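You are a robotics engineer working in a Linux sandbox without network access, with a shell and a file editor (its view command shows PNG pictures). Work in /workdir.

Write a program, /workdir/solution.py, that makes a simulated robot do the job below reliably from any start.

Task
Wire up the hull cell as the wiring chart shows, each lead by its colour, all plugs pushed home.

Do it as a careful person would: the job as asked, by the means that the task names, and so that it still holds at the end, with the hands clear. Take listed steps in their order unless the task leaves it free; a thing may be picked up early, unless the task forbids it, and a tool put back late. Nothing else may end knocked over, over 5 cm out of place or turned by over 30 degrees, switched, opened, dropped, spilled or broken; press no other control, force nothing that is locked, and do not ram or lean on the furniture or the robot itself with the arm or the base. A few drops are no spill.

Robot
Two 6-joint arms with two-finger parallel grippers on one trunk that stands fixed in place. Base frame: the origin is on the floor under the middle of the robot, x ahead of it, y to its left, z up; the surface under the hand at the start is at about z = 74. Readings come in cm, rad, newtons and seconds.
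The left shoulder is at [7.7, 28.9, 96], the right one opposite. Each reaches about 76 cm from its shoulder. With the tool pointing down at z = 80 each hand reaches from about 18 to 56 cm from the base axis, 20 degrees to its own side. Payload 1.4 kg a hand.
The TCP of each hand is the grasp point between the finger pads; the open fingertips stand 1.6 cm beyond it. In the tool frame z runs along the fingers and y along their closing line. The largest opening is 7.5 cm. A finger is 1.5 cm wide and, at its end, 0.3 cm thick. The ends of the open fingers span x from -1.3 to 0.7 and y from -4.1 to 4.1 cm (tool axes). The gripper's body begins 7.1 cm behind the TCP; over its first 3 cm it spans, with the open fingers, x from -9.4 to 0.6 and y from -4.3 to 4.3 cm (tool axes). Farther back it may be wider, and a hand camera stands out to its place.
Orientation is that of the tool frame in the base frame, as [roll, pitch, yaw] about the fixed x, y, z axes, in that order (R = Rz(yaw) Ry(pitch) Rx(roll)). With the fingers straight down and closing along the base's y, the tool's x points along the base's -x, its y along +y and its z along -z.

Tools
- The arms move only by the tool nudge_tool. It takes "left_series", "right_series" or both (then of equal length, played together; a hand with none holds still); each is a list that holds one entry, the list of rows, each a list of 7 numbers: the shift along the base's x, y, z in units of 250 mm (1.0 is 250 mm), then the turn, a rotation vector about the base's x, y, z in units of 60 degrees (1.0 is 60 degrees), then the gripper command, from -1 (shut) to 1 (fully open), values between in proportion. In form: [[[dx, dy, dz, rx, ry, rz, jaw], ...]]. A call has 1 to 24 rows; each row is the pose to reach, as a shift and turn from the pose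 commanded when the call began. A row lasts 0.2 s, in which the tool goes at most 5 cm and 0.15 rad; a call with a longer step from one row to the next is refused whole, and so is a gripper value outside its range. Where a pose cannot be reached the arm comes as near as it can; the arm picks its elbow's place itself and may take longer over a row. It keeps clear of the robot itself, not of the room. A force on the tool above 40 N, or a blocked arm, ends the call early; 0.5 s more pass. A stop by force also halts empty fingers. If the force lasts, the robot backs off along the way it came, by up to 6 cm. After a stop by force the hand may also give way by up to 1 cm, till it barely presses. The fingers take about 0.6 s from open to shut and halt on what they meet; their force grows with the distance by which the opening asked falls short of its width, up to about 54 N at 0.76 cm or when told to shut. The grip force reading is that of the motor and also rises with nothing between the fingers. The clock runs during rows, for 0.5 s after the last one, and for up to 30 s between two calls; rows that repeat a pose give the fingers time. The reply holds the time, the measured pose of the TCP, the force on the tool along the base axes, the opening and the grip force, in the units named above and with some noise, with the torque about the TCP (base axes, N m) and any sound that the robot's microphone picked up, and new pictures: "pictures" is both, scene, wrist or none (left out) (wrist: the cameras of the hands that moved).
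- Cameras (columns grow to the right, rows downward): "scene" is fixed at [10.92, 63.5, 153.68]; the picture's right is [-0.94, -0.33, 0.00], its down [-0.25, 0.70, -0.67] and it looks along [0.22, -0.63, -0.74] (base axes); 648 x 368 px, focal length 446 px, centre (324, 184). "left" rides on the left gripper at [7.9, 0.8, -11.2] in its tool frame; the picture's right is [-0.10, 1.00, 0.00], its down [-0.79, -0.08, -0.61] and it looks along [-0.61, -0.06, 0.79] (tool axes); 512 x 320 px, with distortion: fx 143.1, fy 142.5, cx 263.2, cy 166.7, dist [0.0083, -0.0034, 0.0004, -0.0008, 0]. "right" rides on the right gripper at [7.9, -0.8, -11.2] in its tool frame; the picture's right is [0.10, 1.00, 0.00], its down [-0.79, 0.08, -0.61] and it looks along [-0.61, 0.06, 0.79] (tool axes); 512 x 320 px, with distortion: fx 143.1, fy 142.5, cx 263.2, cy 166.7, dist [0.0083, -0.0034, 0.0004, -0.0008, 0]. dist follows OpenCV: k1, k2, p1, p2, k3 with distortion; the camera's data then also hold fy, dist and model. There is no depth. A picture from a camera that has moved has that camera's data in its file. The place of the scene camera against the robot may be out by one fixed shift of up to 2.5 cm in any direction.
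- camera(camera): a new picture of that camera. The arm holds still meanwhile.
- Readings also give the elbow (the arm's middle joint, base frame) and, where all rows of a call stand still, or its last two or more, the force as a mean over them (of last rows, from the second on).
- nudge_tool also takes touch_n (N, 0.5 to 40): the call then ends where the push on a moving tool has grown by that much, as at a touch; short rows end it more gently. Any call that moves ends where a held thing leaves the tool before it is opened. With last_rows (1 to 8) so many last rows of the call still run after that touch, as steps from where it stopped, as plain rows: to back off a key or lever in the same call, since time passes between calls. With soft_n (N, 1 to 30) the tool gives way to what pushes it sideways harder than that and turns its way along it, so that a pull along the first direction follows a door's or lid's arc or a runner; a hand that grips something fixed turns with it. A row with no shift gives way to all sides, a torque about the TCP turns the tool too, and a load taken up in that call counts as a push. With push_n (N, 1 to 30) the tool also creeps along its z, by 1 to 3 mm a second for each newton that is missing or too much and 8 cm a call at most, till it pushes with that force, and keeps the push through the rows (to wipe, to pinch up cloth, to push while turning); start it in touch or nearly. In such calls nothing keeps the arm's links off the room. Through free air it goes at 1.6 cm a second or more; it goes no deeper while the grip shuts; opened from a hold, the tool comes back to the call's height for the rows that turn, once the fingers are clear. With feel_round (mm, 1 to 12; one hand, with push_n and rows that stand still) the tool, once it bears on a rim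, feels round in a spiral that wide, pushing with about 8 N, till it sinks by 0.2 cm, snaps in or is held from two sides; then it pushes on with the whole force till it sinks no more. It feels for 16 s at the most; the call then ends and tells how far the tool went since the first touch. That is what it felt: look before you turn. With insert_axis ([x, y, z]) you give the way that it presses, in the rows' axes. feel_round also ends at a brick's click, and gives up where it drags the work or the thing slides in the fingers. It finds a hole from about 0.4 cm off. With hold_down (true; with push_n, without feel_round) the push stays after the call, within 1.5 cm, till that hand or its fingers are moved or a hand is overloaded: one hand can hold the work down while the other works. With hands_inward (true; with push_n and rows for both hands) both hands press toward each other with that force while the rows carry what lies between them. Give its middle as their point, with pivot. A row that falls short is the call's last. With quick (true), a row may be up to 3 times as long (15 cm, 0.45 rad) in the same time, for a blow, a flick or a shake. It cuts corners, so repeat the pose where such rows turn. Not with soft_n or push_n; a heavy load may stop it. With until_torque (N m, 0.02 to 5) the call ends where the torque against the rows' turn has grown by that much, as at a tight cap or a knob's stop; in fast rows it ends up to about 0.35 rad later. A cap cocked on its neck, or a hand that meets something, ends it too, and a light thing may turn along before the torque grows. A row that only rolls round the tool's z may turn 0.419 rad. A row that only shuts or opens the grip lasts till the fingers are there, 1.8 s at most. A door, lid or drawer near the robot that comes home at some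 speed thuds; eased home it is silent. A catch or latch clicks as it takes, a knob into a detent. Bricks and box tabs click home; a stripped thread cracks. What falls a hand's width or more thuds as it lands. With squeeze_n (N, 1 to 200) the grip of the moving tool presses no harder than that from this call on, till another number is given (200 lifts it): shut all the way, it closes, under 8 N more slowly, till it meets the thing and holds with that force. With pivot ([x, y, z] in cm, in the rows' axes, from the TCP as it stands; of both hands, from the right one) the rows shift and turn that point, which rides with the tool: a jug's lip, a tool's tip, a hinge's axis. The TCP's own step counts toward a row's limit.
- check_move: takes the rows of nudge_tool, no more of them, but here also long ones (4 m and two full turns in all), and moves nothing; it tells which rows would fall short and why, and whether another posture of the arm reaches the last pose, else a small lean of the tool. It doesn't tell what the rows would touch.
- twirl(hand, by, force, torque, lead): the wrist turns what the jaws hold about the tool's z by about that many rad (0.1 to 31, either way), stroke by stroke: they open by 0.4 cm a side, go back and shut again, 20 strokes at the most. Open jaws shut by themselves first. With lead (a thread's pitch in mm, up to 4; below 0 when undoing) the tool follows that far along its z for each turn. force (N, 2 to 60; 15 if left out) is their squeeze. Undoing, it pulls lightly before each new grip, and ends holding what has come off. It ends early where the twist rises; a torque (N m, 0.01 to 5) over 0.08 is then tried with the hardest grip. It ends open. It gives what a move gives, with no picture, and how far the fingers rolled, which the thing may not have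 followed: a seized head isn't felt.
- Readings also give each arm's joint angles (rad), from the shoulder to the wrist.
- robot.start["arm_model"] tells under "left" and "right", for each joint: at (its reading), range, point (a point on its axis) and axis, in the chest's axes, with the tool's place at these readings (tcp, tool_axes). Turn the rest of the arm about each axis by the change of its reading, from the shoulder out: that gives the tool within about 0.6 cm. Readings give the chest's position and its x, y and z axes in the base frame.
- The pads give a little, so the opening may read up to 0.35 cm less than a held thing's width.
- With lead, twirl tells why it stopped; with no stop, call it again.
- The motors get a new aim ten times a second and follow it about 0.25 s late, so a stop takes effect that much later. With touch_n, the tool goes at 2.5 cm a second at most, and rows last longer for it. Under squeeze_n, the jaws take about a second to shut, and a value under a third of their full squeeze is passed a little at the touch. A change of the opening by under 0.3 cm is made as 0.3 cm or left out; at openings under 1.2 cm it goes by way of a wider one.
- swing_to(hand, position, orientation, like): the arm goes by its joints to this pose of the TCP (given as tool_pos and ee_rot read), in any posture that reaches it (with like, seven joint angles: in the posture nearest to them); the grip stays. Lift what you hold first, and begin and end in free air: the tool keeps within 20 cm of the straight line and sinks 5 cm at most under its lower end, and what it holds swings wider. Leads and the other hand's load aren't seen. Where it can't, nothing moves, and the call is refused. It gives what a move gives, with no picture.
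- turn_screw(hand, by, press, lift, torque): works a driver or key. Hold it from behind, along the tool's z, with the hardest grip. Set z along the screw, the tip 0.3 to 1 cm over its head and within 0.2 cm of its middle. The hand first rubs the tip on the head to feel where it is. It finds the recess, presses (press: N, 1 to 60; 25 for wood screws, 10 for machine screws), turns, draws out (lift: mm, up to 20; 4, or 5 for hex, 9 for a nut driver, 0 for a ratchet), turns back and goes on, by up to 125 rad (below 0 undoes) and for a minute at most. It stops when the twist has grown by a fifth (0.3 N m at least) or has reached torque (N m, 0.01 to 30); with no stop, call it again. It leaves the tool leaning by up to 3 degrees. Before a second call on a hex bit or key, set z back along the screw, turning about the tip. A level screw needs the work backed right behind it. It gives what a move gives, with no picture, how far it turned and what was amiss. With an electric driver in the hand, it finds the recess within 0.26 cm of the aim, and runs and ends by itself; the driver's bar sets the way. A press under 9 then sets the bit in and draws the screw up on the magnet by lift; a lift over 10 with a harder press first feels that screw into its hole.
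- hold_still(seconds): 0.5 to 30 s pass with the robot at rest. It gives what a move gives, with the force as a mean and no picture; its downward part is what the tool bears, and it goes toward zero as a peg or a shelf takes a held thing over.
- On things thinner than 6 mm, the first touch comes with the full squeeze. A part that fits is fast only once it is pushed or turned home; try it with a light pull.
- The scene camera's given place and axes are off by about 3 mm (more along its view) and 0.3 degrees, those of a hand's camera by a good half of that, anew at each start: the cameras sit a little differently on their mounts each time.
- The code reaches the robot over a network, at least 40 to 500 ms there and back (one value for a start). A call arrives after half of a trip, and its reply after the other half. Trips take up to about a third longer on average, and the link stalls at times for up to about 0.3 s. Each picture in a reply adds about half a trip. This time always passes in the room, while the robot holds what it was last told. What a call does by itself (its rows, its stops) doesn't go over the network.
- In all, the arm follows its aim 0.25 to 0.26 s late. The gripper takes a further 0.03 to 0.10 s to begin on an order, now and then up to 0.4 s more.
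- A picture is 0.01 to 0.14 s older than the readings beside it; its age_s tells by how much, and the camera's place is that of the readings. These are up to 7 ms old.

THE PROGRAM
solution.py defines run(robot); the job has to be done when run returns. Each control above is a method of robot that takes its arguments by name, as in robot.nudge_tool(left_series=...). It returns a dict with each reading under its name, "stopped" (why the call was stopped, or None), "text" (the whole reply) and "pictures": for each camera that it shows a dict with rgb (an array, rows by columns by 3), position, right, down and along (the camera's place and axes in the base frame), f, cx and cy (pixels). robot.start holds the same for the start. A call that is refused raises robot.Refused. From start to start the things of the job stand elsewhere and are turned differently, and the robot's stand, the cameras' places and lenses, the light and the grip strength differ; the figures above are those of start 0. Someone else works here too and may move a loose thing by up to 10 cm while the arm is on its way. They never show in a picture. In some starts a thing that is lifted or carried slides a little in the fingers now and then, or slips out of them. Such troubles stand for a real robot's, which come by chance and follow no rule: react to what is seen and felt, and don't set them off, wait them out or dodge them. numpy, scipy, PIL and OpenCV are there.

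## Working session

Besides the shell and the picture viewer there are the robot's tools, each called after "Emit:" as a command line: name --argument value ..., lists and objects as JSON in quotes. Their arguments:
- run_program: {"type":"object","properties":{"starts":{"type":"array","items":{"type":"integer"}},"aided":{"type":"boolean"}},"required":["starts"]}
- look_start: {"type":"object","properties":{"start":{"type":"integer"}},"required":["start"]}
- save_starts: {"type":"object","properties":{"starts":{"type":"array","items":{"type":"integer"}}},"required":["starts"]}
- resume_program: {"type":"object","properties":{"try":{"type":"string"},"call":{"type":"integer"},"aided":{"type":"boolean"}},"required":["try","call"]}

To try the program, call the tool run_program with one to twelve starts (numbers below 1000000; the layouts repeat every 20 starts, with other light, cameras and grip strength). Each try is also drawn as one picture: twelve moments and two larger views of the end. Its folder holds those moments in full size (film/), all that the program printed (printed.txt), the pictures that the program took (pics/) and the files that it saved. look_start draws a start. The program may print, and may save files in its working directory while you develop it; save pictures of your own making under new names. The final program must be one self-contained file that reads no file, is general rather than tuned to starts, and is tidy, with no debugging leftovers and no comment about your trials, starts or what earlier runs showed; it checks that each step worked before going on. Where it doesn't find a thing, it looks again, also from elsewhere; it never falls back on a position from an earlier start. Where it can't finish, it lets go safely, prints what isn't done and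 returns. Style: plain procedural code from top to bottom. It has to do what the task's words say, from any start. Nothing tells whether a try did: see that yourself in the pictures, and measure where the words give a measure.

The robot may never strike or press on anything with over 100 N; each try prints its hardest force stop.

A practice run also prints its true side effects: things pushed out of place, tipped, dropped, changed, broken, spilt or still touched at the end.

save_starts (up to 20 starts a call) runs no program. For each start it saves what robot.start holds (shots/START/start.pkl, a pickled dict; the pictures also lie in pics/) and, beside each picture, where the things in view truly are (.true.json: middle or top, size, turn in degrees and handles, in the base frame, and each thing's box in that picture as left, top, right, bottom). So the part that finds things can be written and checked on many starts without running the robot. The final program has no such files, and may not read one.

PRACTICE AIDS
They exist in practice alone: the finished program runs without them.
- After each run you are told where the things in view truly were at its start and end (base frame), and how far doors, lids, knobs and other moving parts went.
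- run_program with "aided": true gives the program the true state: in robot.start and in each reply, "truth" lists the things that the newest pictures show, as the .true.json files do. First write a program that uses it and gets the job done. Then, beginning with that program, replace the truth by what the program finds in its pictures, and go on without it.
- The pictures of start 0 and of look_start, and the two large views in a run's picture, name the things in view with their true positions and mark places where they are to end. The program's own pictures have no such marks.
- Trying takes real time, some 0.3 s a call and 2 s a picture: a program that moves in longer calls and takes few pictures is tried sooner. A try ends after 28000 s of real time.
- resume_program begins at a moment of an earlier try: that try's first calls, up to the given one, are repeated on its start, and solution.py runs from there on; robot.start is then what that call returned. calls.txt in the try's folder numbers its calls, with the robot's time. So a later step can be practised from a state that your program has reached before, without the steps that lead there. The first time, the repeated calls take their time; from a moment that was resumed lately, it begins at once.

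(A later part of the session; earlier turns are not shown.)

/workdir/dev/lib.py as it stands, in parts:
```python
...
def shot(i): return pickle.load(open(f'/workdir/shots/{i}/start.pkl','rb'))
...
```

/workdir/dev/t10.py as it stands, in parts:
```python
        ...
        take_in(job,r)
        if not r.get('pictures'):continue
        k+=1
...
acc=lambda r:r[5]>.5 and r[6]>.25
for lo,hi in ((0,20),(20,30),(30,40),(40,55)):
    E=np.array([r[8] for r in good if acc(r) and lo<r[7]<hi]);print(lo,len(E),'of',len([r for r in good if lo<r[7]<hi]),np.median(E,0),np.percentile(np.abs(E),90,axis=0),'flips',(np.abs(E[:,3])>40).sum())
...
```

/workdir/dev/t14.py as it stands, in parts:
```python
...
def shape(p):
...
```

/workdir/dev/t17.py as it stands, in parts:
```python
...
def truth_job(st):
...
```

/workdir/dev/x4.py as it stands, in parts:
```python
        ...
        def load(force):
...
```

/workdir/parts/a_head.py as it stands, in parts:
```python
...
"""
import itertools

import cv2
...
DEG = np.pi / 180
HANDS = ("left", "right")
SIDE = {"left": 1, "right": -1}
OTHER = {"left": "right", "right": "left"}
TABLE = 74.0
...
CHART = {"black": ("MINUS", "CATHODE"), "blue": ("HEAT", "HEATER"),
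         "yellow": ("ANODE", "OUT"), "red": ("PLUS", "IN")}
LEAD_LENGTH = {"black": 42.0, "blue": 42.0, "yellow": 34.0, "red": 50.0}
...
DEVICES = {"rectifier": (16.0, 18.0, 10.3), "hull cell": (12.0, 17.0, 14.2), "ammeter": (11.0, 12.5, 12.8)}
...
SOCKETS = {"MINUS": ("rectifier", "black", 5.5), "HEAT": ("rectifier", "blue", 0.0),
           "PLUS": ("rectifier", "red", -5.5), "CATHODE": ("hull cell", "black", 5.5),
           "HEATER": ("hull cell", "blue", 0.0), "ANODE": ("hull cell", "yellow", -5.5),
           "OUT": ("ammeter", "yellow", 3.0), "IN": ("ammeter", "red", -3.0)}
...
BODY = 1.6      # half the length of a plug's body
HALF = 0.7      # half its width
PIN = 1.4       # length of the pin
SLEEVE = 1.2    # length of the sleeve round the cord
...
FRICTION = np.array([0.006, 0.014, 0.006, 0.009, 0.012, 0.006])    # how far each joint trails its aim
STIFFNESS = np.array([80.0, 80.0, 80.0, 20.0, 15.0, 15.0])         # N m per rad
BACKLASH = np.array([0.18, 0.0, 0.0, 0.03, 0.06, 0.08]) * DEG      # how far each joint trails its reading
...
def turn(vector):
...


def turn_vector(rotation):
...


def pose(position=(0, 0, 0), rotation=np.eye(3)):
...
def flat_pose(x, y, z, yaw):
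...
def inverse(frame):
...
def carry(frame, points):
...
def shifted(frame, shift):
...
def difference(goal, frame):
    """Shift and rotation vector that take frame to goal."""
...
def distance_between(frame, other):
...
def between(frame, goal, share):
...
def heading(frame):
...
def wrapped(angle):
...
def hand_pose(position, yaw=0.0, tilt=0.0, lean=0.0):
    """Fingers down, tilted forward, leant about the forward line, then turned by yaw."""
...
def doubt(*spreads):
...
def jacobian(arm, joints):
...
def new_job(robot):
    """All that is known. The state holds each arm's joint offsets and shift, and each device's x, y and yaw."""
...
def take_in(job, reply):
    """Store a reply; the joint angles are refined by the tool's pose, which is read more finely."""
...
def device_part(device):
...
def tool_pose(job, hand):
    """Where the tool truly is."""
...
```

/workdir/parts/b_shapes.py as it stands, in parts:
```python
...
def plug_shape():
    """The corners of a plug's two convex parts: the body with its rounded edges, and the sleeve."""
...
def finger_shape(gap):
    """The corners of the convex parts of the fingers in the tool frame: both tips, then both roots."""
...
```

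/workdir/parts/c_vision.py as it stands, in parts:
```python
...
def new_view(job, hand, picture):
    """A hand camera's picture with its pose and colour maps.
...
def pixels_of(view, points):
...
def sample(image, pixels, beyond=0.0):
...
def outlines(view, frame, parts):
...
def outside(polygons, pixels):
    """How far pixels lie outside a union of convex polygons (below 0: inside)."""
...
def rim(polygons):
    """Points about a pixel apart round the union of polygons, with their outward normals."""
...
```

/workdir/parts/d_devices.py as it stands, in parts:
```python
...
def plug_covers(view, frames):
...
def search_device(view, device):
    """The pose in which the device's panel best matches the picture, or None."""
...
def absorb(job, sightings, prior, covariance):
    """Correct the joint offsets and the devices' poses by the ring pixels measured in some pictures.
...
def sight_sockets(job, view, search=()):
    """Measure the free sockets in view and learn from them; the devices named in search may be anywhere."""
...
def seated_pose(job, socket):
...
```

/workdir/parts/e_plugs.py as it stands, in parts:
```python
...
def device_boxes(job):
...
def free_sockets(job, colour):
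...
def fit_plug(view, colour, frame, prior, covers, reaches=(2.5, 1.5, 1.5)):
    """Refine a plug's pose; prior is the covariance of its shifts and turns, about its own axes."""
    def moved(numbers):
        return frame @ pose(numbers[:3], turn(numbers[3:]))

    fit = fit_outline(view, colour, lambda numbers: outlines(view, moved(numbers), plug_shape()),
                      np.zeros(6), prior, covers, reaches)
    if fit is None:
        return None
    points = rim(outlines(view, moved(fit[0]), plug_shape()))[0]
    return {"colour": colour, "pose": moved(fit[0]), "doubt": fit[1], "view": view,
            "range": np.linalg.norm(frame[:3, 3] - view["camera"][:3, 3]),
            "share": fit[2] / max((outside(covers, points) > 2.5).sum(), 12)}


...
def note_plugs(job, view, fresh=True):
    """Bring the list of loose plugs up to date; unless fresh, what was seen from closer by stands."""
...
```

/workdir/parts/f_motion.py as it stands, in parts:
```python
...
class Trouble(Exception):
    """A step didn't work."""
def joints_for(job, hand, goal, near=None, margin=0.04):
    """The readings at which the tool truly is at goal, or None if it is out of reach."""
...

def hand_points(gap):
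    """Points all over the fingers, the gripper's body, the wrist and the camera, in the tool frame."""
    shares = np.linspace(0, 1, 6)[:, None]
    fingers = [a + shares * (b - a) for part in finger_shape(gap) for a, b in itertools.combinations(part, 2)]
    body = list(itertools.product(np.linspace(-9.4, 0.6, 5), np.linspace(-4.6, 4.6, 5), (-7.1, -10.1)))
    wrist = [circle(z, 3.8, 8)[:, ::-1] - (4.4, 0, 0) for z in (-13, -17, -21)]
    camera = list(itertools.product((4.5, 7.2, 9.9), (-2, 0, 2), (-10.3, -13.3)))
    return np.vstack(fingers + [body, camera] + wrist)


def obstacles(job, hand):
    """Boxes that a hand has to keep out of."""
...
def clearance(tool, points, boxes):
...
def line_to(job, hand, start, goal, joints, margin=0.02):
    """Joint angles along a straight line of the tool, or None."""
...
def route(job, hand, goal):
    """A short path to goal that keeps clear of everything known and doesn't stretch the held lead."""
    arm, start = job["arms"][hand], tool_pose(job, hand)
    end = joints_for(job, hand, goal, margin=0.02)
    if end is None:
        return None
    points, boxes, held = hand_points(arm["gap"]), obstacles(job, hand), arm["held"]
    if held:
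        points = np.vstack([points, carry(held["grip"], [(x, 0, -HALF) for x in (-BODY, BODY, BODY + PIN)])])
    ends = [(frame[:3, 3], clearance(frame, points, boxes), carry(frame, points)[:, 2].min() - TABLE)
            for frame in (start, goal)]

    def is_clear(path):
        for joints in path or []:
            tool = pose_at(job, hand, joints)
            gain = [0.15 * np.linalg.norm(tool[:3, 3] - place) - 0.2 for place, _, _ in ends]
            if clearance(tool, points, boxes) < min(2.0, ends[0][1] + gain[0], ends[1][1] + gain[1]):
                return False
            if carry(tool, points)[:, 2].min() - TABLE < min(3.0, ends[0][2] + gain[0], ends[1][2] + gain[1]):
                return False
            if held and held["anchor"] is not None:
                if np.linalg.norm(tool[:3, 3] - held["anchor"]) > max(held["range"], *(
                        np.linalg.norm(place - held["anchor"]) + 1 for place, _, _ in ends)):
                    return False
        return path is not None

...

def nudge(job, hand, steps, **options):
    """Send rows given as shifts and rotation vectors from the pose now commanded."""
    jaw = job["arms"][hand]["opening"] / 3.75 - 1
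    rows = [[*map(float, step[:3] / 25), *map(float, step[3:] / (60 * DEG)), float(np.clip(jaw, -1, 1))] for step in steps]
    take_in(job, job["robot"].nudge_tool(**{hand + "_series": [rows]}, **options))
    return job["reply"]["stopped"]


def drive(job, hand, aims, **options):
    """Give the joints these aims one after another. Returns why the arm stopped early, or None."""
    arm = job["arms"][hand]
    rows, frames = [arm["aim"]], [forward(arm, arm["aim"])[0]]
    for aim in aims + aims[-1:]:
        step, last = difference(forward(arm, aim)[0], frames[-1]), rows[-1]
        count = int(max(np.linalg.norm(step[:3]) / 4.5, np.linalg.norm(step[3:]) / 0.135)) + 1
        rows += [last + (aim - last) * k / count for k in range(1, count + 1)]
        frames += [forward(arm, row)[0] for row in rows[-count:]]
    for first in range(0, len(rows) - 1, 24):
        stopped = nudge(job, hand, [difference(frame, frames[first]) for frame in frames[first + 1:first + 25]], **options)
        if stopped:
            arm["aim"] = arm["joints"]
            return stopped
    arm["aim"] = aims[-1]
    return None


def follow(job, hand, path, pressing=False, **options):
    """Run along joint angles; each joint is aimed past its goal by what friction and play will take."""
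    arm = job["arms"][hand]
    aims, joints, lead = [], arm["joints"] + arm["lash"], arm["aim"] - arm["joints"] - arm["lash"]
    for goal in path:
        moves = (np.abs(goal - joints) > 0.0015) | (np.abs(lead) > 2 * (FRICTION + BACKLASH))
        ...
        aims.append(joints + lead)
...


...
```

View /workdir/tmp/a.png

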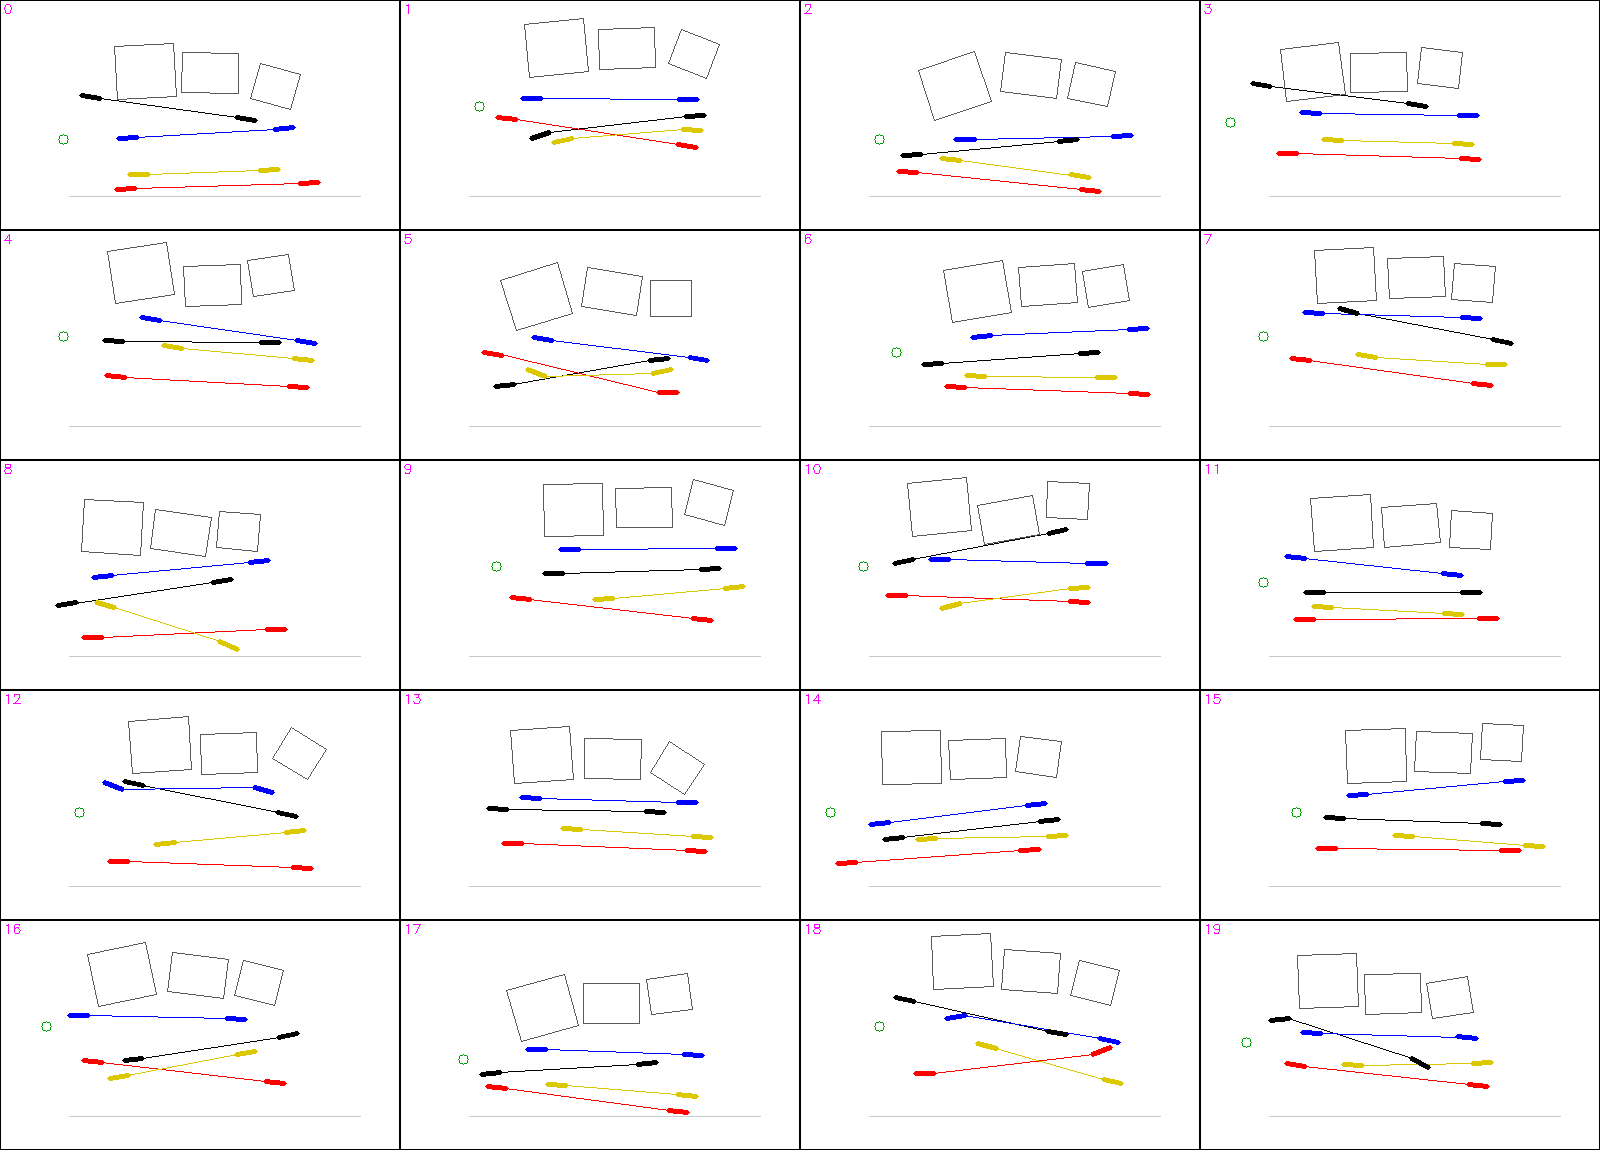

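```bash
cd /workdir; sed -i 's/for lo,hi in ((0,20),(20,30),(30,40),(40,55))/for lo,hi in ((0,20),(20,30),(30,40))/' dev/t10.py
python - <<'EOF'
s=open('parts/f_motion.py').read()
s=s[:s.index('def follow(')]+'''def follow(job, hand, path):
    """Run along joint angles; each joint is aimed past its goal by what friction and play will take."""
    arm = job["arms"][hand]
    aims, joints, lead = [], arm["joints"] + arm["lash"], np.clip(arm["aim"] - arm["joints"], -FRICTION, FRICTION)
    for goal in path:
        moves = np.abs(goal - joints) > 0.0015
        lead = np.where(moves, np.sign(goal - joints) * (FRICTION + BACKLASH), lead)
        joints = np.where(moves, goal, joints)
        aims.append(joints + lead)
    drive(job, hand, aims)
    note("lag", hand, (arm["aim"] - arm["joints"]) * 1e3)


def slide(job, hand, goal):
    """Go in a straight line, as far as it is in reach."""
    start = tool_pose(job, hand)
    for share in (1, 0.8, 0.6, 0.4):
        path = line_to(job, hand, start, between(start, goal, share), job["arms"][hand]["joints"], 0)
        if path is not None:
            return follow(job, hand, path)
    return None


def travel(job, hand, goal):
    path = route(job, hand, goal)
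    if path is None:
        raise Trouble("there is no clear way")
    follow(job, hand, path)
    if distance_between(tool_pose(job, hand), goal) > 3:
        raise Trouble("the hand didn't get there")


def shake(job, hand, middle, rows=10, ramp=1):
    """Aim at middle with a slight, dying shake that frees the joints of their friction."""
    start, count = job["arms"][hand]["aim"], np.arange(rows)
    shares, sizes = np.minimum((count + 1) / ramp, 1), np.linspace(2.5, 0.8, rows) * (-1) ** count
    drive(job, hand, [start + (middle - start) * share + size * FRICTION for share, size in zip(shares, sizes)] + [middle])


def settle(job, hand, goal, tolerance):
    """Bring the tool exactly to a nearby goal in free air, and learn how far the joints droop there."""
    arm = job["arms"][hand]
    joints = joints_for(job, hand, goal, arm["joints"], 0)
    if joints is None:
        raise Trouble("a pose is out of reach")
    if distance_between(tool_pose(job, hand), goal) > 3:
        slide(job, hand, goal)
    for _ in range(4):
        shake(job, hand, joints + arm["droop"], ramp=4)
        arm["droop"] = np.clip(arm["droop"] + 0.6 * (joints - arm["joints"]), -2 * FRICTION, 2 * FRICTION)
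        note("settle", hand, difference(goal, tool_pose(job, hand))[:3], arm["droop"] * 1e3)
        if distance_between(tool_pose(job, hand), goal) < tolerance:
            return
    if distance_between(tool_pose(job, hand), goal) > 1:
        raise Trouble("the hand didn't get there")


def set_fingers(job, hand, opening):
    job["arms"][hand]["opening"] = opening
    nudge(job, hand, [np.zeros(6)] * 3)


def look(job, hand, search=()):
    """Take a picture with a hand's camera, and learn from the sockets that it shows."""
    view = new_view(job, hand, job["robot"].camera(camera=hand)["pictures"][hand])
    view["sighting"] = sight_sockets(job, view, search)
    seen(job, view)
    return view


'''
s=s.replace('''def nudge(job, hand, steps, **options):''','''def nudge(job, hand, steps):''').replace('''[rows]}, **options))
    return job["reply"]["stopped"]
''','''[rows]}))
    if job["reply"]["stopped"]:
        job["arms"][hand]["aim"] = job["arms"][hand]["joints"]
        raise Trouble("the arm was stopped: " + str(job["reply"]["stopped"]))
''').replace('''def drive(job, hand, aims, **options):
    """Give the joints these aims one after another. Returns why the arm stopped early, or None."""''','''def drive(job, hand, aims):
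    """Give the joints these aims one after another."""''').replace('''        stopped = nudge(job, hand, [difference(frame, frames[first]) for frame in frames[first + 1:first + 25]], **options)
        if stopped:
            arm["aim"] = arm["joints"]
            return stopped
    arm["aim"] = aims[-1]
    return None
''','''        nudge(job, hand, [difference(frame, frames[first]) for frame in frames[first + 1:first + 25]])
    arm["aim"] = aims[-1]
''').replace('''def hand_points(gap):''','''@functools.cache
def hand_points(gap):''').replace('hand_points(arm["gap"])','hand_points(round(arm["gap"], 1))').replace("< min(3.0, ends[0][2]","< min(6.0, ends[0][2]")
open('parts/f_motion.py','w').write(s)
s=open('parts/a_head.py').read()
s=s.replace("import itertools\n","import functools\nimport itertools\n")
open('parts/a_head.py','w').write(s)
s=open('parts/e_plugs.py').read()
s=s.replace('''    points = rim(outlines(view, moved(fit[0]), plug_shape()))[0]
''','''    points = rim(outlines(view, moved(fit[0]), plug_shape()))[0]
    points = points[((points > 3) & (points + 4 < view["bright"].shape[::-1])).all(1)]
''')
open('parts/e_plugs.py','w').write(s)
EOF
cat > parts/g_survey.py <<'EOF'
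# ---------------------------------------------------------------- getting to know the bench

def rise(job, hand, height=84.0):
    tool = tool_pose(job, hand)
    if tool[2, 3] < height - 1.5:
        slide(job, hand, shifted(tool, (0, 0, height - tool[2, 3])))


def park(job, hand):
    if SIDE[hand] * tool_pose(job, hand)[1, 3] < 40 or tool_pose(job, hand)[2, 3] < 97:
        rise(job, hand)
        travel(job, hand, hand_pose((27, 44 * SIDE[hand], 101), -20 * DEG * SIDE[hand]))


def look_from(job, hand, goal, search=()):
    """The view from goal, or None if the hand can't get there."""
    park(job, OTHER[hand])
    try:
        rise(job, hand)
        travel(job, hand, goal)
    except Trouble as trouble:
        note("look_from", trouble)
        return None
    return look(job, hand, search)


def survey(job):
    """Find the devices, and by the sight of their sockets from many postures how the arms truly stand."""
    prior, covariance, sightings = job["state"].copy(), job["covariance"], []
    for hand in HANDS:
        for x, y, z, yaw, tilt in ((30, 12, 94, 0, 45), (32, -10, 94, -10, 40), (32, 0, 96, -30, 25),
                                   (34, 16, 94, 25, 35), (35, 14, 85, -25, 45), (35, -6, 85, 0, 45),
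                                   (32, -14, 88, -55, 40)):
            view = look_from(job, hand, hand_pose((x, y * SIDE[hand], z), yaw * SIDE[hand] * DEG, tilt * DEG), DEVICES)
            if view:
                sightings.append(view["sighting"])
    if len(job["found"]) < len(DEVICES):
        raise Trouble("a device is not to be seen")
    absorb(job, sightings, np.r_[prior[:18], job["state"][18:]], covariance)


def missing_plugs(job):
    return sum(max(len(free_sockets(job, colour)) - sum(plug["colour"] == colour for plug in job["loose"]), 0)
               for colour in CHART)


def search_table(job, rounds):
    """Look over the table, each round from other places, till no plug is missing."""
    first = min(HANDS, key=lambda hand: SIDE[hand] * tool_pose(job, hand)[1, 3])
    x, z, tilt, swing = ((33, 88, 0, 0), (36, 86, 10, -40), (29, 91, -10, 30), (40, 92, 0, -70))[rounds % 4]
    for hand in (first, OTHER[first]):
        for y in (8, 24, 40):
            view = look_from(job, hand, hand_pose((x, y * SIDE[hand], z), swing * SIDE[hand] * DEG, tilt * DEG))
            if view:
                note_plugs(job, view)
            if not missing_plugs(job):
                return


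EOF
cat > parts/h_plan.py <<'EOF'
# ---------------------------------------------------------------- choosing what to do next

def new_grip(skew, tilt, lean, firm=False, back=False, high=0.0):
    """A way to take a plug. The closing fingers take out the skew; only a firm grip serves for plugging in."""
    return {"skew": skew * DEG, "tilt": tilt * DEG, "lean": lean * DEG, "firm": firm, "back": back, "high": high,
            "opening": 3.2 + abs(skew) / 25, "bite": 0.9 if firm else 0.0,
            "cost": (skew / 25) ** 2 + abs(lean) / 10 + (0 if firm else abs(tilt) / 40 + high)}


def firm_grips():
    return [new_grip(skew, 46, lean, True) for skew in (0, 12, -12, 25, -25) for lean in (0, 15, -15)]


def shifting_grips():
    return [new_grip(skew, tilt, lean, False, back, high) for skew in (0, 20, -20, 40, -40) for tilt in (0, 20, -15, 40)
            for lean in (0, 15, -15, 30, -30) for back in (False, True) for high in ((0, 0.6) if lean == tilt == 0 else (0,))]


def grasp_pose(plug, grip):
    """The tool's pose with the fingertips astride the plug, and the plug's pose in the tool once they shut."""
    spot, yaw = carry(plug, (-grip["bite"], 0, 0)), heading(plug) + grip["skew"]
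    facing = yaw + np.pi * grip["back"]
    tool = hand_pose((0, 0, 0), facing, grip["tilt"], grip["lean"])
    tool = shifted(tool, spot - carry(tool, (-0.3, 0, 1.0)))
    lowest = carry(tool, np.vstack(finger_shape(2 * HALF)))[:, 2].min()
    up = turn((0, 0, facing)) @ turn((grip["lean"], 0, 0))[:, 2]
    tool = shifted(tool, up * (TABLE + grip["high"] - lowest) / up[2])
    pitch = -np.arcsin(plug[2, 0])
    taken = pose(spot, turn((0, 0, facing)) @ turn((grip["lean"], 0, 0)) @ turn((0, 0, yaw - facing)) @ turn((0, pitch, 0)))
    return tool, inverse(tool) @ taken @ pose((grip["bite"], 0, 0))


def hover_pose(tool, grip):
    """Where the camera has a good view of what lies at the fingertips' place."""
    yaw = np.arctan2(-tool[0, 1], tool[1, 1])
    ahead = 3 * max(grip["tilt"], 0) / (46 * DEG)
    return shifted(tool, (ahead * np.cos(yaw), ahead * np.sin(yaw), 9))


def can_stand(job, hand, tools, gap, margin=0.7):
    """Whether the hand can take all these poses with ease and without touching anything."""
    boxes, joints = obstacles(job, hand)[:-1], None
    if any(clearance(tool, hand_points(gap), boxes) < margin for tool in tools):
        return False
    for tool in tools:
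        joints = joints_for(job, hand, tool, joints, 0.06)
        if joints is None or joints[2] < 0.35:
            return False
    return True


def clutter(plug, grip):
    """How much of other things lies where the fingertips come down, from 0 to 1."""
    view, reach = plug["view"], grip["opening"] / 2 + 0.45
    frame = flat_pose(*carry(plug["pose"], (-grip["bite"], 0, 0))[:2], TABLE + 0.3 + grip["high"], heading(plug["pose"]) + grip["skew"])
    worst = 0.0
    for side in (1, -1):
        zone = np.array(list(itertools.product(np.linspace(-1.2, 1.0, 8), side * np.linspace(0.9, reach, 6), [0])))
        pixels = pixels_of(view, carry(frame, zone))
        pixels = pixels[outside(view["covers"] + plug_covers(view, [plug["pose"]]), pixels) > 1.5]
        if len(pixels) > 6:
            worst = max(worst, np.max([sample(tone, pixels) for tone in view["tone"].values()], axis=0).mean())
    return min(3 * worst, 1) * (0.3 if grip["high"] else 1)


def choose_grip(job, hand, plug, grips, margin=0.7):
    """The cheapest of the grips that the hand can manage, as (cost, grip); or None."""
    misses = [miss for miss in job["misses"] if miss[0] == (hand, plug["colour"]) and distance_between(miss[1], plug["pose"]) < 4]
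    costs = [grip["cost"] + (4 * clutter(plug, grip) if "view" in plug else 0)
             + sum((2.5 if miss[2] == grip else 1.5) for miss in misses if miss[2]["firm"] == grip["firm"]) for grip in grips]
    for k in np.argsort(costs, kind="stable"):
        tool = grasp_pose(plug["pose"], grips[k])[0]
        if can_stand(job, hand, [tool, hover_pose(tool, grips[k])], grips[k]["opening"], margin):
            return costs[k], grips[k]
    return None


def socket_cost(job, hand, socket):
    """How awkward it is for the hand to push a plug into the socket; None if it can't."""
    held = grasp_pose(flat_pose(0, 0, TABLE + HALF, 0), firm_grips()[0])[1]
    joints = None
    for place in ((-6.5, 0, 3), (-2.1, 0, -2), (1, 0, 0)):
        joints = joints_for(job, hand, seated_pose(job, socket) @ pose(place) @ inverse(held), joints, 0.1)
        if joints is None or joints[2] < 0.7:
            return None
    return 3 * max(1.3 - joints[2], 0) + 1.5 * sum(miss[0] == (hand, socket) for miss in job["misses"])


def ways_to_plug(job, plug, sockets, margin=0.7):
    """The ways to take a plug straight to one of its sockets; sockets holds the cost for each hand and socket."""
    ways, free = [], free_sockets(job, plug["colour"])
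    natural = free[0 if plug["pose"][1, 0] > 0 else -1]
    for hand in HANDS:
        costs = [(sockets[hand, socket] + 2.0 * (socket != natural), socket) for socket in free if sockets[hand, socket] is not None]
        choice = choose_grip(job, hand, plug, firm_grips(), margin) if costs else None
        if choice:
            ways.append({"cost": choice[0] + min(costs)[0], "hand": hand, "plug": plug, "grip": choice[1], "socket": min(costs)[1]})
    return ways


def anchor_of(job, colour):
    """Where the cord leaves the lead's other plug if that is plugged in, or None."""
    taken = [socket for socket in CHART[colour] if socket in job["plugged"]]
    return carry(seated_pose(job, taken[0]), (-BODY - SLEEVE - 2, 0, 0)) if taken else None


def place_for(job, hand, plug, grip, sockets):
    """A pose on the table to which the hand can shift the plug so that it can then be taken firmly; or None."""
    view, anchor, now = plug["view"], anchor_of(job, plug["colour"]), plug["pose"]
    patch, places = np.array(list(itertools.product(np.linspace(-3, 3, 9), np.linspace(-3, 3, 9), [-0.4]))), []
    for x, y, swing in itertools.product(range(27, 48, 4), now[1, 3] + np.arange(-16, 17, 4), (0, 30, -30, 60, -60, 90, -90)):
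        frame = flat_pose(x, y, TABLE + HALF, heading(now) + swing * DEG)
        if abs(y) > 33 or distance_between(frame, now) < 4:
            continue
        if anchor is not None and np.linalg.norm(carry(frame, (-6, 0, 0)) - anchor) > LEAD_LENGTH[plug["colour"]] - 9:
            continue
        pixels = pixels_of(view, carry(frame, patch))
        busy = np.max([sample(tone, pixels, 0.1) for tone in view["tone"].values()], axis=0)
        busy = np.where(outside(view["covers"], pixels) > 1, busy, 0.1).mean()
        backward = max((now[:3, 3] - frame[:3, 3]) @ now[:3, 0], 0)
        places.append(((distance_between(frame, now) + backward) / 10 + abs(swing) / 60 + 12 * busy, frame))
    best = (np.inf, None)
    for cost, frame in sorted(places, key=lambda place: place[0]):
        tool = frame @ inverse(grasp_pose(flat_pose(0, 0, TABLE + HALF, 0), grip)[1])
        tool = grasp_pose(frame @ flat_pose(0, 0, 0, -grip["skew"]), grip)[0]
        if cost > best[0]:
            break
        if can_stand(job, hand, [tool, shifted(tool, (0, 0, 7))], grip["opening"], 2):
            for way in ways_to_plug(job, {"colour": plug["colour"], "pose": frame}, sockets, 2.5):
                best = min(best, (cost + 0.5 * way["grip"]["cost"], tool), key=lambda entry: entry[0])
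    return best[1]


def plan(job):
    """The next step: a plug, a hand, a grip, and a socket or else a place on the table. None if there is none.

    A begun lead is finished first, and leads near the devices come before those near the robot,
    so that cords are drawn over one another as little as may be.
    """
    sockets = {(hand, socket): socket_cost(job, hand, socket) for hand in HANDS for socket in SOCKETS if socket not in job["plugged"]}
    job["loose"] = [plug for plug in job["loose"] if free_sockets(job, plug["colour"])]
    steps = []
    for plug in job["loose"]:
        middle = np.mean([other["pose"][0, 3] for other in job["loose"] if other["colour"] == plug["colour"]])
        order = -15 if len(free_sockets(job, plug["colour"])) == 1 else -middle / 4 - 0.5 * (plug["pose"][1, 3] > 30)
        order += 4 * max(0.75 - plug["share"], 0)
        ways = ways_to_plug(job, plug, sockets)
        if min([way["cost"] for way in ways], default=np.inf) > 3.5:
            for hand in HANDS:
                choice = choose_grip(job, hand, plug, shifting_grips())
                if choice:
                    ways.append({"cost": choice[0] + 3.5, "hand": hand, "plug": plug, "grip": choice[1], "socket": None})
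        steps += [dict(way, cost=way["cost"] + order) for way in ways]
    for step in sorted(steps, key=lambda step: step["cost"]):
        step["place"] = None if step["socket"] else place_for(job, step["hand"], step["plug"], step["grip"], sockets)
        if step["socket"] or step["place"] is not None:
            return step
    return None


EOF
sed -i '/tool = frame @ inverse(grasp_pose(flat_pose(0, 0, TABLE + HALF, 0), grip)\[1\])/d' parts/h_plan.py
rm parts/h_pick.py
cat > parts/i_pick.py <<'EOF'
# ---------------------------------------------------------------- picking a plug up and putting it down

def touch_down(job, hand, tool):
    """Lower the fingertips gently from just above till they rest on the table."""
    arm = job["arms"][hand]
    joints = joints_for(job, hand, tool, arm["joints"], 0)
    if joints is None:
        raise Trouble("a pose is out of reach")
    shake(job, hand, joints + arm["droop"], 14, 10)


def go_to_plug(job, step):
    """Bring the hand over the plug and see it from there. Returns whether it lies as planned."""
    hand, plug, grip = step["hand"], step["plug"], step["grip"]
    park(job, OTHER[hand])
    job["arms"][hand]["opening"] = 7.5
    hover = hover_pose(grasp_pose(plug["pose"], grip)[0], grip)
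    if distance_between(tool_pose(job, hand), hover) > 4:
        rise(job, hand)
    travel(job, hand, hover)
    job["loose"] = [other for other in job["loose"] if other is not plug]
    view = look(job, hand)
    note_plugs(job, view)
    for other in job["loose"]:
        if other["view"] is view and other["colour"] == plug["colour"] and distance_between(other["pose"], plug["pose"]) < 2.5:
            tool = grasp_pose(other["pose"], grip)[0]
            step["plug"] = other
            return (abs(wrapped(heading(other["pose"]) - heading(plug["pose"]))) < 25 * DEG
                    and clutter(other, grip) < clutter(plug, grip) + 0.25 and can_stand(job, hand, [tool], grip["opening"], 0.4))
    return False


def pick(job, step):
    """Take the plug that the hand hovers over, and lift it."""
    hand, plug, grip = step["hand"], step["plug"], step["grip"]
    arm = job["arms"][hand]
    arm["opening"] = grip["opening"]
    above = 1.8 + grip["opening"] / 2 * abs(np.sin(grip["lean"]))
    settle(job, hand, shifted(grasp_pose(plug["pose"], grip)[0], (0, 0, above)), 0.6)
    view = look(job, hand)
    close = fit_plug(view, plug["colour"], plug["pose"], plug["doubt"] + doubt(0.1, 0.3, 0.15, 0.02, 0.02, 0.03),
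                     view["covers"], (5, 2.5, 1.5))
    note("close", close and (close["share"], (inverse(plug["pose"]) @ close["pose"])[:3, 3], close["pose"][:3, 3], np.sqrt(np.diag(close["doubt"]))))
    if close is None or close["share"] < 0.35:
        raise Trouble("the plug isn't where it was")
    tool, held = grasp_pose(close["pose"], grip)
    if np.linalg.norm((tool_pose(job, hand) - tool)[:2, 3]) > 0.4:
        settle(job, hand, shifted(tool, (0, 0, above - 0.3)), 0.35)
    touch_down(job, hand, shifted(tool, (0, 0, 0.0 if grip["high"] else -0.35)))
    error = difference(tool, tool_pose(job, hand))[:3]
    set_fingers(job, hand, 0)
    say("gripped", error, arm["gap"], job["reply"][hand + "_grip_force"])
    if not 1.0 < arm["gap"] < (1.6 if grip["firm"] else 1.9):
        set_fingers(job, hand, grip["opening"])
        raise Trouble("the fingers didn't shut on the plug alone")
    along = (tool @ held)[:3, 0] @ error
    arm["held"] = {"colour": plug["colour"], "grip": held @ pose((along, 0, 0)), "anchor": anchor_of(job, plug["colour"]),
                   "range": LEAD_LENGTH[plug["colour"]] - 4, "from": tool}
    job["loose"] = [other for other in job["loose"] if other is not plug]
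    rise(job, hand, 83 if grip["firm"] else 81)
    check_hold(job, hand)


def check_hold(job, hand):
    if job["arms"][hand]["gap"] < 0.9:
        raise Trouble("the plug has slipped out")


def see_held(job, view):
    """Measure how the held plug sits in the fingers."""
    held = job["arms"][view["hand"]]["held"]
    across = 0.01 if held["colour"] == "black" else 0.25    # black doesn't show against the fingers
    best = None
    for pitch, lift in itertools.product((0, 12, -12), (0, -0.5, 0.5)):
        frame = view["tool"] @ held["grip"] @ pose((0, 0, lift), turn((0, pitch * DEG, 0)))
        fit = fit_plug(view, held["colour"], frame, doubt(0.1, across, 0.25, 0.02, 0.07, 0.02), [])
        if fit and (best is None or fit["share"] > best["share"] + 0.05):
            best = fit
        if best and (best["share"] > 0.55 or held["colour"] == "black"):
            break
    if best is None:
        raise Trouble("the held plug is not to be seen")
    change = inverse(view["tool"] @ held["grip"]) @ best["pose"]
    say("held", best["share"], change[:3, 3], turn_vector(change[:3, :3]) / DEG)
    held["grip"] = held["grip"] @ change


def put_down(job, hand, tool):
    """Lay the held plug on the table with the hand at this pose."""
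    arm = job["arms"][hand]
    travel(job, hand, shifted(tool, (0, 0, 5)))
    settle(job, hand, shifted(tool, (0, 0, 1.5)), 1)
    touch_down(job, hand, shifted(tool, (0, 0, 0.1)))
    set_fingers(job, hand, 3.5)
    arm["held"] = None
    arm["opening"] = 3.5
    slide(job, hand, shifted(tool, (0, 0, 4)))
    arm["opening"] = 7.5
    rise(job, hand, 86)
    note_plugs(job, look(job, hand))


EOF
rm parts/i_insert.py; cat > parts/j_insert.py <<'EOF'
# ---------------------------------------------------------------- pushing a plug home

def plugging_pose(job, hand, socket, place):
    """The tool's pose when the held plug lies along the socket's axis, at place from its seat."""
    return seated_pose(job, socket) @ pose(place) @ inverse(job["arms"][hand]["held"]["grip"])


def pin_place(job, hand, socket):
    """How far the held plug's pin is from where it is when seated, in the device's axes."""
    plug = inverse(seated_pose(job, socket)) @ tool_pose(job, hand) @ job["arms"][hand]["held"]["grip"]
    return carry(plug, (BODY + PIN, 0, 0)) - (BODY + PIN, 0, 0)


def press(job, hand, socket, place, force, rows=10):
    """Aim the joints so that with the pin at place they give just that force, and the plug stays straight."""
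    arm = job["arms"][hand]
    joints = joints_for(job, hand, plugging_pose(job, hand, socket, place), arm["joints"], 0)
    if joints is None:
        raise Trouble("the socket is out of reach")
    tool, slope = jacobian(arm, joints)
    force, lever = seated_pose(job, socket)[:3, :3] @ force, carry(tool @ arm["held"]["grip"], (BODY, 0, 0)) - tool[:3, 3]
    torque = slope.T @ np.r_[force, np.cross(lever, force)] / 100
    shake(job, hand, joints + arm["droop"] + torque / STIFFNESS, rows, 2)
    check_hold(job, hand)
    return pin_place(job, hand, socket)


def loosen_device(job, device, shift, swing):
    """Allow for the device having moved by about this much."""
    part = device_part(device)
    job["covariance"][part, part] += doubt(shift, shift, swing)


def sight_socket(job, hand, socket):
    """Look at the socket; if it isn't where it was, search for its device."""
    device = SOCKETS[socket][0]
    view = look(job, hand)
    if socket not in view["sighting"][3]:
        loosen_device(job, device, 0.7, 5 * DEG)
        view["sighting"] = sight_sockets(job, view)
    if socket not in view["sighting"][3] and search_device(view, device) is not None:
        loosen_device(job, device, 6, 20 * DEG)
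        view["sighting"] = sight_sockets(job, view, [device])
    return view


def line_up(job, hand, socket):
    """Bring the pin just before the socket, seeing both in one picture on the way."""
    for _ in range(3):
        before = seated_pose(job, socket)
        if pin_place(job, hand, socket)[2] > 2:
            travel(job, hand, plugging_pose(job, hand, socket, (-6.5, 0, 3)))
        slide(job, hand, plugging_pose(job, hand, socket, (-6.4, 0, -0.5)))
        check_hold(job, hand)
        see_held(job, sight_socket(job, hand, socket))
        if distance_between(before, seated_pose(job, socket)) < 1.5:
            break
    settle(job, hand, plugging_pose(job, hand, socket, (-PIN - 0.9, 0, -2.0)), 0.4)
    view = sight_socket(job, hand, socket)
    see_held(job, view)
    say("lined up", list(view["sighting"][3]))
    if socket not in view["sighting"][3]:
        raise Trouble("the socket is not to be seen")
    settle(job, hand, plugging_pose(job, hand, socket, (-PIN - 0.6, 0, 0)), 0.2)


def likeliest_spot(tried, spread):
    """Where the hole most likely is, given where the pin has stood on the panel."""
    spots = np.array(list(itertools.product(np.arange(-0.7, 0.71, 0.05), repeat=2)))
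    chance = np.exp(-0.5 * ((spots / spread) ** 2).sum(1))
    for spot in tried:
        chance *= 1 - 0.8 * np.exp(-0.5 * ((spots - spot) ** 2).sum(1) / 0.14 ** 2)
    return spots[chance.argmax()]


def find_hole(job, hand, socket):
    """Rub the pin lightly over the panel till a firmer push makes it sink in. Returns whether it did."""
    spread = (0.3 if job["arms"][hand]["held"]["colour"] == "black" else 0.2, 0.2)
    tried, target, lead = [], np.zeros(2), np.zeros(2)
    place = press(job, hand, socket, (-PIN, 0, 0), (1, 0, 0))
    for _ in range(14):
        lead = np.clip(lead + 0.6 * (target - place[1:]), -0.6, 0.6)
        place = press(job, hand, socket, (place[0] + 0.2, *(target + lead)), (1, 0, 0))
        pushed = press(job, hand, socket, place + (0.2, 0, 0), (8, 0, 0), 8)
        note("rub", target, lead, place, pushed)
        if pushed[0] - place[0] > 0.4:
            say("entered", len(tried), place, pushed)
            return True
        tried.append(place[1:])
        target = likeliest_spot(tried, spread)
    return False


def push_home(job, hand, socket):
    """Push harder and harder till the plug snaps in. Bearing down as well keeps a light device from sliding."""
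    start = place = pin_place(job, hand, socket)
    for force in (11, 13, 15, 17, 19, 21, 23, 26, 29):
        place = press(job, hand, socket, (place[0] + 0.2, *start[1:]), (force, 0, -min(force - 9, 14)), 6)
        note("push", force, place)
        if "snap" in str(job["reply"].get("heard")):
            say("snap", force, place)
            return True
        if place[0] - start[0] > 2:
            break
    return False


def plug_in(job, hand, socket):
    """Carry the held plug to the socket, push it home and let go of it."""
    arm = job["arms"][hand]
    for _ in range(3):
        line_up(job, hand, socket)
        home = find_hole(job, hand, socket) and push_home(job, hand, socket)
        loosen_device(job, SOCKETS[socket][0], 0.1, 0.7 * DEG)
        place = press(job, hand, socket, pin_place(job, hand, socket) - (0.3, 0, 0), (0, 0, 0), 6)
        if home:
            set_fingers(job, hand, 3.0)
            arm["held"] = None
            job["plugged"].add(socket)
            slide(job, hand, shifted(tool_pose(job, hand), seated_pose(job, socket)[:3, :3] @ (-3, 0, 5)))
            return
        for _ in range(4):
            if place[0] > -PIN - 0.3:
                place = press(job, hand, socket, place - (0.3, 0, 0), (-6, 0, 0), 6)
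    raise Trouble("the plug won't go in")


EOF
cat > parts/k_run.py <<'EOF'
# ---------------------------------------------------------------- the job

def free_hand(job, hand):
    """After a step that failed: lay down what the hand still holds, and lift the hand clear."""
    arm = job["arms"][hand]
    if arm["held"] and arm["gap"] > 0.9:
        tool = tool_pose(job, hand)
        if clearance(tool, hand_points(1.4), device_boxes(job)) < 4:
            slide(job, hand, shifted(tool, (-5, 0, 2)))
        rise(job, hand, 82)
        put_down(job, hand, arm["held"]["from"])
    elif arm["held"]:
        arm["held"] = None
        set_fingers(job, hand, 3.5)
    rise(job, hand)


def take_step(job, step):
    hand = step["hand"]
    stage = (hand, step["plug"]["colour"])
    try:
        if not go_to_plug(job, step):
            return
        pick(job, step)
        mark(job, "picked")
        if step["socket"]:
            stage = (hand, step["socket"])
            plug_in(job, hand, step["socket"])
        else:
            put_down(job, hand, step["place"])
    except Trouble as trouble:
        say("TROUBLE", trouble)
        job["misses"].append((stage, step["plug"]["pose"], step["grip"]))
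        free_hand(job, hand)


def wire_up(job):
    searches = 0
    for _ in range(60):
        mark(job, "step")
        if len(job["plugged"]) == len(SOCKETS):
            return
        begun = [colour for colour in CHART if len(free_sockets(job, colour)) == 1]
        lost = any(all(plug["colour"] != colour for plug in job["loose"]) for colour in begun)
        step = None if searches == 0 and (lost or not job["loose"]) else plan(job)
        if step is None:
            if searches == 8:
                return
            say("search", searches)
            search_table(job, searches)
            searches += 1
        else:
            tell(step)
            take_step(job, step)
            searches = 0


EOF
cat > dev/dbg.py <<'EOF'
# ---------------------------------------------------------------- debugging
import pickle, time, traceback, sys, copy
np.set_printoptions(precision=2, suppress=True, linewidth=220)
LOG = {"f": None, "n": 0, "replies": [], "job": None, "marks": [], "views": []}
def fmt(a): return [("%.2f" % x if isinstance(x, (float, np.floating)) else x) for x in a]
def note(*a):
    if LOG["f"] is None: LOG["f"] = open("notes.txt", "w")
    print("[%d]" % LOG["n"], *fmt(a), file=LOG["f"], flush=True)
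def say(*a): note("*", *a)
def loud(*a): say(*a); print("[%d]" % LOG["n"], *fmt(a))
def tell(step):
    g = step["grip"]; p = step["plug"]
    say("STEP", p["colour"], p["pose"][:2, 3], round(heading(p["pose"]) / DEG), step["hand"], step["socket"] or ("shift", step["place"][:2, 3]), "skew/tilt/lean", [round(g[k] / DEG) for k in ("skew", "tilt", "lean")], "back" * g["back"], "high" * (g["high"] > 0), "clutter", clutter(p, g), "cost", step["cost"])
def slim(job):
    j = {k: v for k, v in job.items() if k not in ("robot", "reply", "loose")}
    j = copy.deepcopy(j); j["loose"] = [dict(p, view=p["view"]["n"]) for p in job["loose"]]
    return j
def mark(job, name):
    LOG["marks"].append((LOG["n"], name, slim(job))); note("mark", name)
def seen(job, view):
    view["n"] = LOG["n"]
    LOG["views"].append(dict({k: v for k, v in view.items() if k not in ("tone", "level", "bright")}, job=slim(job), truth=LOG["replies"][-1][2].get("truth")))
class Spy:
    def __init__(self, robot): self.r = robot; self.start = robot.start; self.Refused = robot.Refused; LOG["replies"].append(("start", {}, dict(robot.start)))
    def __getattr__(self, name):
        def call(**kw):
            r = getattr(self.r, name)(**kw); LOG["n"] += 1
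            LOG["replies"].append((name, kw, dict(r)))
            if name == "nudge_tool":
                h = "left" if "left_series" in kw else "right"
                note("   ", h[0], len(kw[h + "_series"][0]), "t", r["time"], r[h + "_tool_pos"], "F", r[h + "_ft_force"], "gap", r[h + "_finger_gap"], r[h + "_grip_force"], r["stopped"] or "", r.get("heard") or "")
            return r
        return call
def dump():
    pickle.dump([(a, b, {k: v for k, v in r.items() if k != "pictures" or a == "start"}) for a, b, r in LOG["replies"]], open("log.pkl", "wb"))
    pickle.dump(LOG["marks"], open("marks.pkl", "wb")); pickle.dump(LOG["views"], open("views.pkl", "wb"))
def revive(job, v):
    w = new_view(job, v["hand"], v["lens"]); w.update({k: v[k] for k in v if k not in ("job",)}); return w
def restore(robot, run, call):
    import glob
    d = glob.glob(f"/workdir/runs/{run}*")[0]
    job = [m[2] for m in pickle.load(open(d + "/marks.pkl", "rb")) if m[0] == call][-1]
    LOG["views"] = [v for v in pickle.load(open(d + "/views.pkl", "rb")) if v["n"] <= call]; V = {v["n"]: v for v in LOG["views"]}
    for p in job["loose"]: p["view"] = revive(job, V[p["view"]])
    job["robot"] = Spy(robot); LOG["n"] = call
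    if "left_tool_pos" in robot.start: take_in(job, robot.start)
    return job
def brief(job):
    L = open("notes.txt").read().split("\n")
    loud("plugged", len(job["plugged"]), "steps", sum("STEP" in l for l in L), "cpu", round(time.process_time()), [l.split("TROUBLE ")[1][:28] for l in L if "TROUBLE" in l][:8])
EOF
cat > dev/full.py <<'EOF'
def run(robot):
    job = new_job(Spy(robot))
    try:
        survey(job); say("devices", job["state"][18:])
        wire_up(job)
        for hand in HANDS: park(job, hand)
    except Exception: loud(traceback.format_exc()[-600:])
    finally: dump(); brief(job)
EOF
./mk.sh full; cd dev; python t10.py; cat > t18.py <<'EOF'
import time
from t17 import *
for st in range(20):
    job,plugs=truth_job(st);t0=time.time()
    v=new_view(job,'left',shot(st)['pictures']['left']);v['covers']=[];v['tone']={k:a*0 for k,a in v['tone'].items()}
    job['loose']=[dict(p,share=1,view=v) for p in plugs];s=''
    while job['loose']:
        step=plan(job)
        if step is None:s+=' STUCK';break
        p=step['plug'];g=step['grip'];job['loose']=[q for q in job['loose'] if q is not p]
        s+=' %s%s%s'%(p['colour'][:3],'<' if p['pose'][1,0]>0 else '>',step['hand'][0].upper())+(str([round(g[k]/DEG) for k in ('skew','tilt','lean')]).replace(' ','') if g['cost']>1.1 or not g['firm'] else 's' if g['cost'] else '')
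        if step['socket']:job['plugged'].add(step['socket']);s+=':'+step['socket'][:3]
        else:f=step['place']@grasp_pose(p['pose'],g)[1];job['loose'].append(dict(p,pose=flat_pose(*f[:3,3],heading(f))));s+='->%.0f,%.0f,%.0f'%(*f[:2,3],heading(f)/DEG)
    print(st,s,'%.0fs'%(time.time()-t0))
EOF
sed -i 's/^GRIP=.*//' t17.py; python t18.py
```

```text
176 130 time 0.15055939574646793
black 48 score [0.89 1.01 1.14] share [0.46 0.8  0.92] cord [0.45 0.78 0.96]
blue 56 score [0.87 0.98 1.12] share [0.63 0.78 0.93] cord [0.33 0.42 0.64]
yellow 49 score [0.77 0.99 1.14] share [0.68 0.76 0.89] cord [0.35 0.58 0.76]
red 23 score [0.85 1.   1.12] share [0.14 0.6  0.87] cord [0.43 0.59 0.85]
0 6 of 8 [-0.06  0.14 -0.08  2.17] [0.25 0.25 0.22 2.67] flips 0
20 95 of 99 [-0.15  0.02 -0.01  0.21] [0.51 0.23 0.08 2.17] flips 0
30 68 of 69 [-0.15  0.01  0.01  0.2 ] [0.51 0.2  0.06 2.95] flips 0
false accepted
(0, 33, 'black') [ 0.79  0.55  0.31 34.08] [48.54 11.42 74.64]
(4, 19, 'black') [ 0.69  0.51  0.62 26.14] [50.97 45.39 74.77]
(4, 19, 'red') [ 0.87  0.51  0.4  33.1 ] [57.78 52.02 74.66]
missed
(0, 10, 'yellow') [ 0.67  0.3   0.35 32.43] [23.27 22.15 74.7 ]
(0, 28, 'blue') [ 0.78  0.23  0.97 27.63] [ 37.27 -19.03  74.73]
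(1, 19, 'red') [ 0.89  0.07  1.   19.96] [40.03 31.14 74.71]
(4, 18, 'red') [ 0.81  0.22  1.   22.86] [31.79 28.77 74.79]
(4, 25, 'black') [ 0.98  0.5   0.93 17.23] [ 41.99 -16.47  74.51]
(7, 6, 'black') [ 0.9   0.46  0.93 24.18] [51.27 19.89 74.77]
(7, 20, 'black') [ 0.9   0.45  1.   27.  ] [ 42.17 -25.12  74.77]
0  bla>L:CAT bla<L[0,0,0]->35,29,82 bla<L:MIN blu>L:HEA blu<Ls:HEA yel<R:ANO yel>L:OUT red>L[-12,46,-15]:IN STUCK 8s
1  blu>Rs:HEA blu<Ls:HEA red<L:PLU red>R[0,0,0]->31,-26,-71 red>R:IN bla>Ls:CAT bla<L[0,0,0]->35,26,77 bla<L:MIN yel<R:ANO yel>Rs:OUT 3s
2  blu<R:HEA blu>R:HEA bla<Ls:MIN bla>L:CAT yel<R:ANO yel>L:OUT red<R:PLU STUCK 6s
3  blu<Ls:HEA blu>L:HEA bla>L[12,46,15]:CAT bla<L[0,0,0]->31,30,82 bla<L:MIN yel>L:OUT yel<R:ANO red<L:PLU red>L:IN 5s
4  blu>Rs:HEA blu<Ls:HEA bla<L:MIN bla>L:CAT yel<R:ANO yel>Rs:OUT red<Ls:PLU red>R[25,46,-15]:IN 2s
5  blu>L:HEA blu<Ls:HEA red<L:PLU red>R[0,0,0]->31,-20,-60 red>R:IN bla<Ls:MIN bla>L:CAT yel<L:ANO yel>Rs:OUT 3s
6  blu<R:HEA blu>R:HEA bla>L:CAT bla<R:MIN yel<R:ANO yel>Rs:OUT red>R:IN red<R:PLU 2s
7  blu>Ls:HEA blu<L[-12,46,-15]:HEA bla>Rs:CAT yel<R:ANO yel>Rs:OUT red<L:PLU red>R[0,0,0]->31,-24,-96 red>Rs:IN STUCK 7s
8  blu<L:HEA blu>L[0,46,15]:HEA bla<L:MIN bla>L:CAT yel<L:ANO yel>L[12,46,-15]:OUT red<L:PLU red>L:IN 2s
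9  blu>R:HEA blu<R[0,46,-15]:HEA bla>R:CAT bla<Ls:MIN yel<R:ANO yel>R:OUT red<R:PLU red>R[25,46,-15]:IN 1s
10  bla<Ls:MIN blu>Rs:HEA blu<Ls:HEA red<L:PLU red>R[25,46,-15]:IN yel<R:ANO yel>Rs:OUT STUCK 6s
11  blu>L:HEA blu<L[-25,46,-15]:HEA bla<Ls:MIN bla>L:CAT yel<R:ANO yel>L:OUT red<Ls:PLU red>R[25,46,-15]:IN 2s
12  blu<L:HEA blu>L[12,46,15]:HEA bla>L:CAT bla<L[0,46,-15]:MIN yel<R:ANO yel>Rs:OUT red<R:PLU red>R[0,0,0]->31,-30,-92 red>Rs:IN 2s
13  blu<Ls:HEA bla<L:MIN bla>L:CAT blu>R[0,0,-30]->39,-14,-92 blu>L:HEA yel>L:OUT yel<R:ANO red<Ls:PLU red>L:IN 3s
14  blu<L:HEA blu>L:HEA bla<L:MIN bla>L:CAT yel<R:ANO yel>L:OUT red<L:PLU red>L:IN 2s
15  blu>R:HEA blu<R[-12,46,-15]:HEA bla>L:CAT bla<Ls:MIN yel>R:OUT yel<R:ANO red<R:PLU red>Rs:IN 2s
16  blu>L:HEA blu<L[-25,46,-15]:HEA bla>L:CAT bla<Ls:MIN yel<R:ANO yel>L:OUT red<L:PLU red>L:IN 2s
17  blu>L:HEA blu<R[0,46,-15]:HEA bla<L:MIN bla>L:CAT yel<R:ANO yel>L:OUT red<L:PLU STUCK 6s
18  bla<Ls:MIN bla>L:CAT blu>Rs:HEA blu<Ls:HEA red>R:IN red<Ls:PLU yel<R:ANO yel>R[25,46,-15]:OUT 2s
19  blu<L:HEA blu>Ls:HEA bla>L:CAT bla<L[-25,46,-15]:MIN yel<R:ANO yel>L:OUT red<L:PLU red>R[0,0,0]->31,-23,-67 red>R:IN 3s
```

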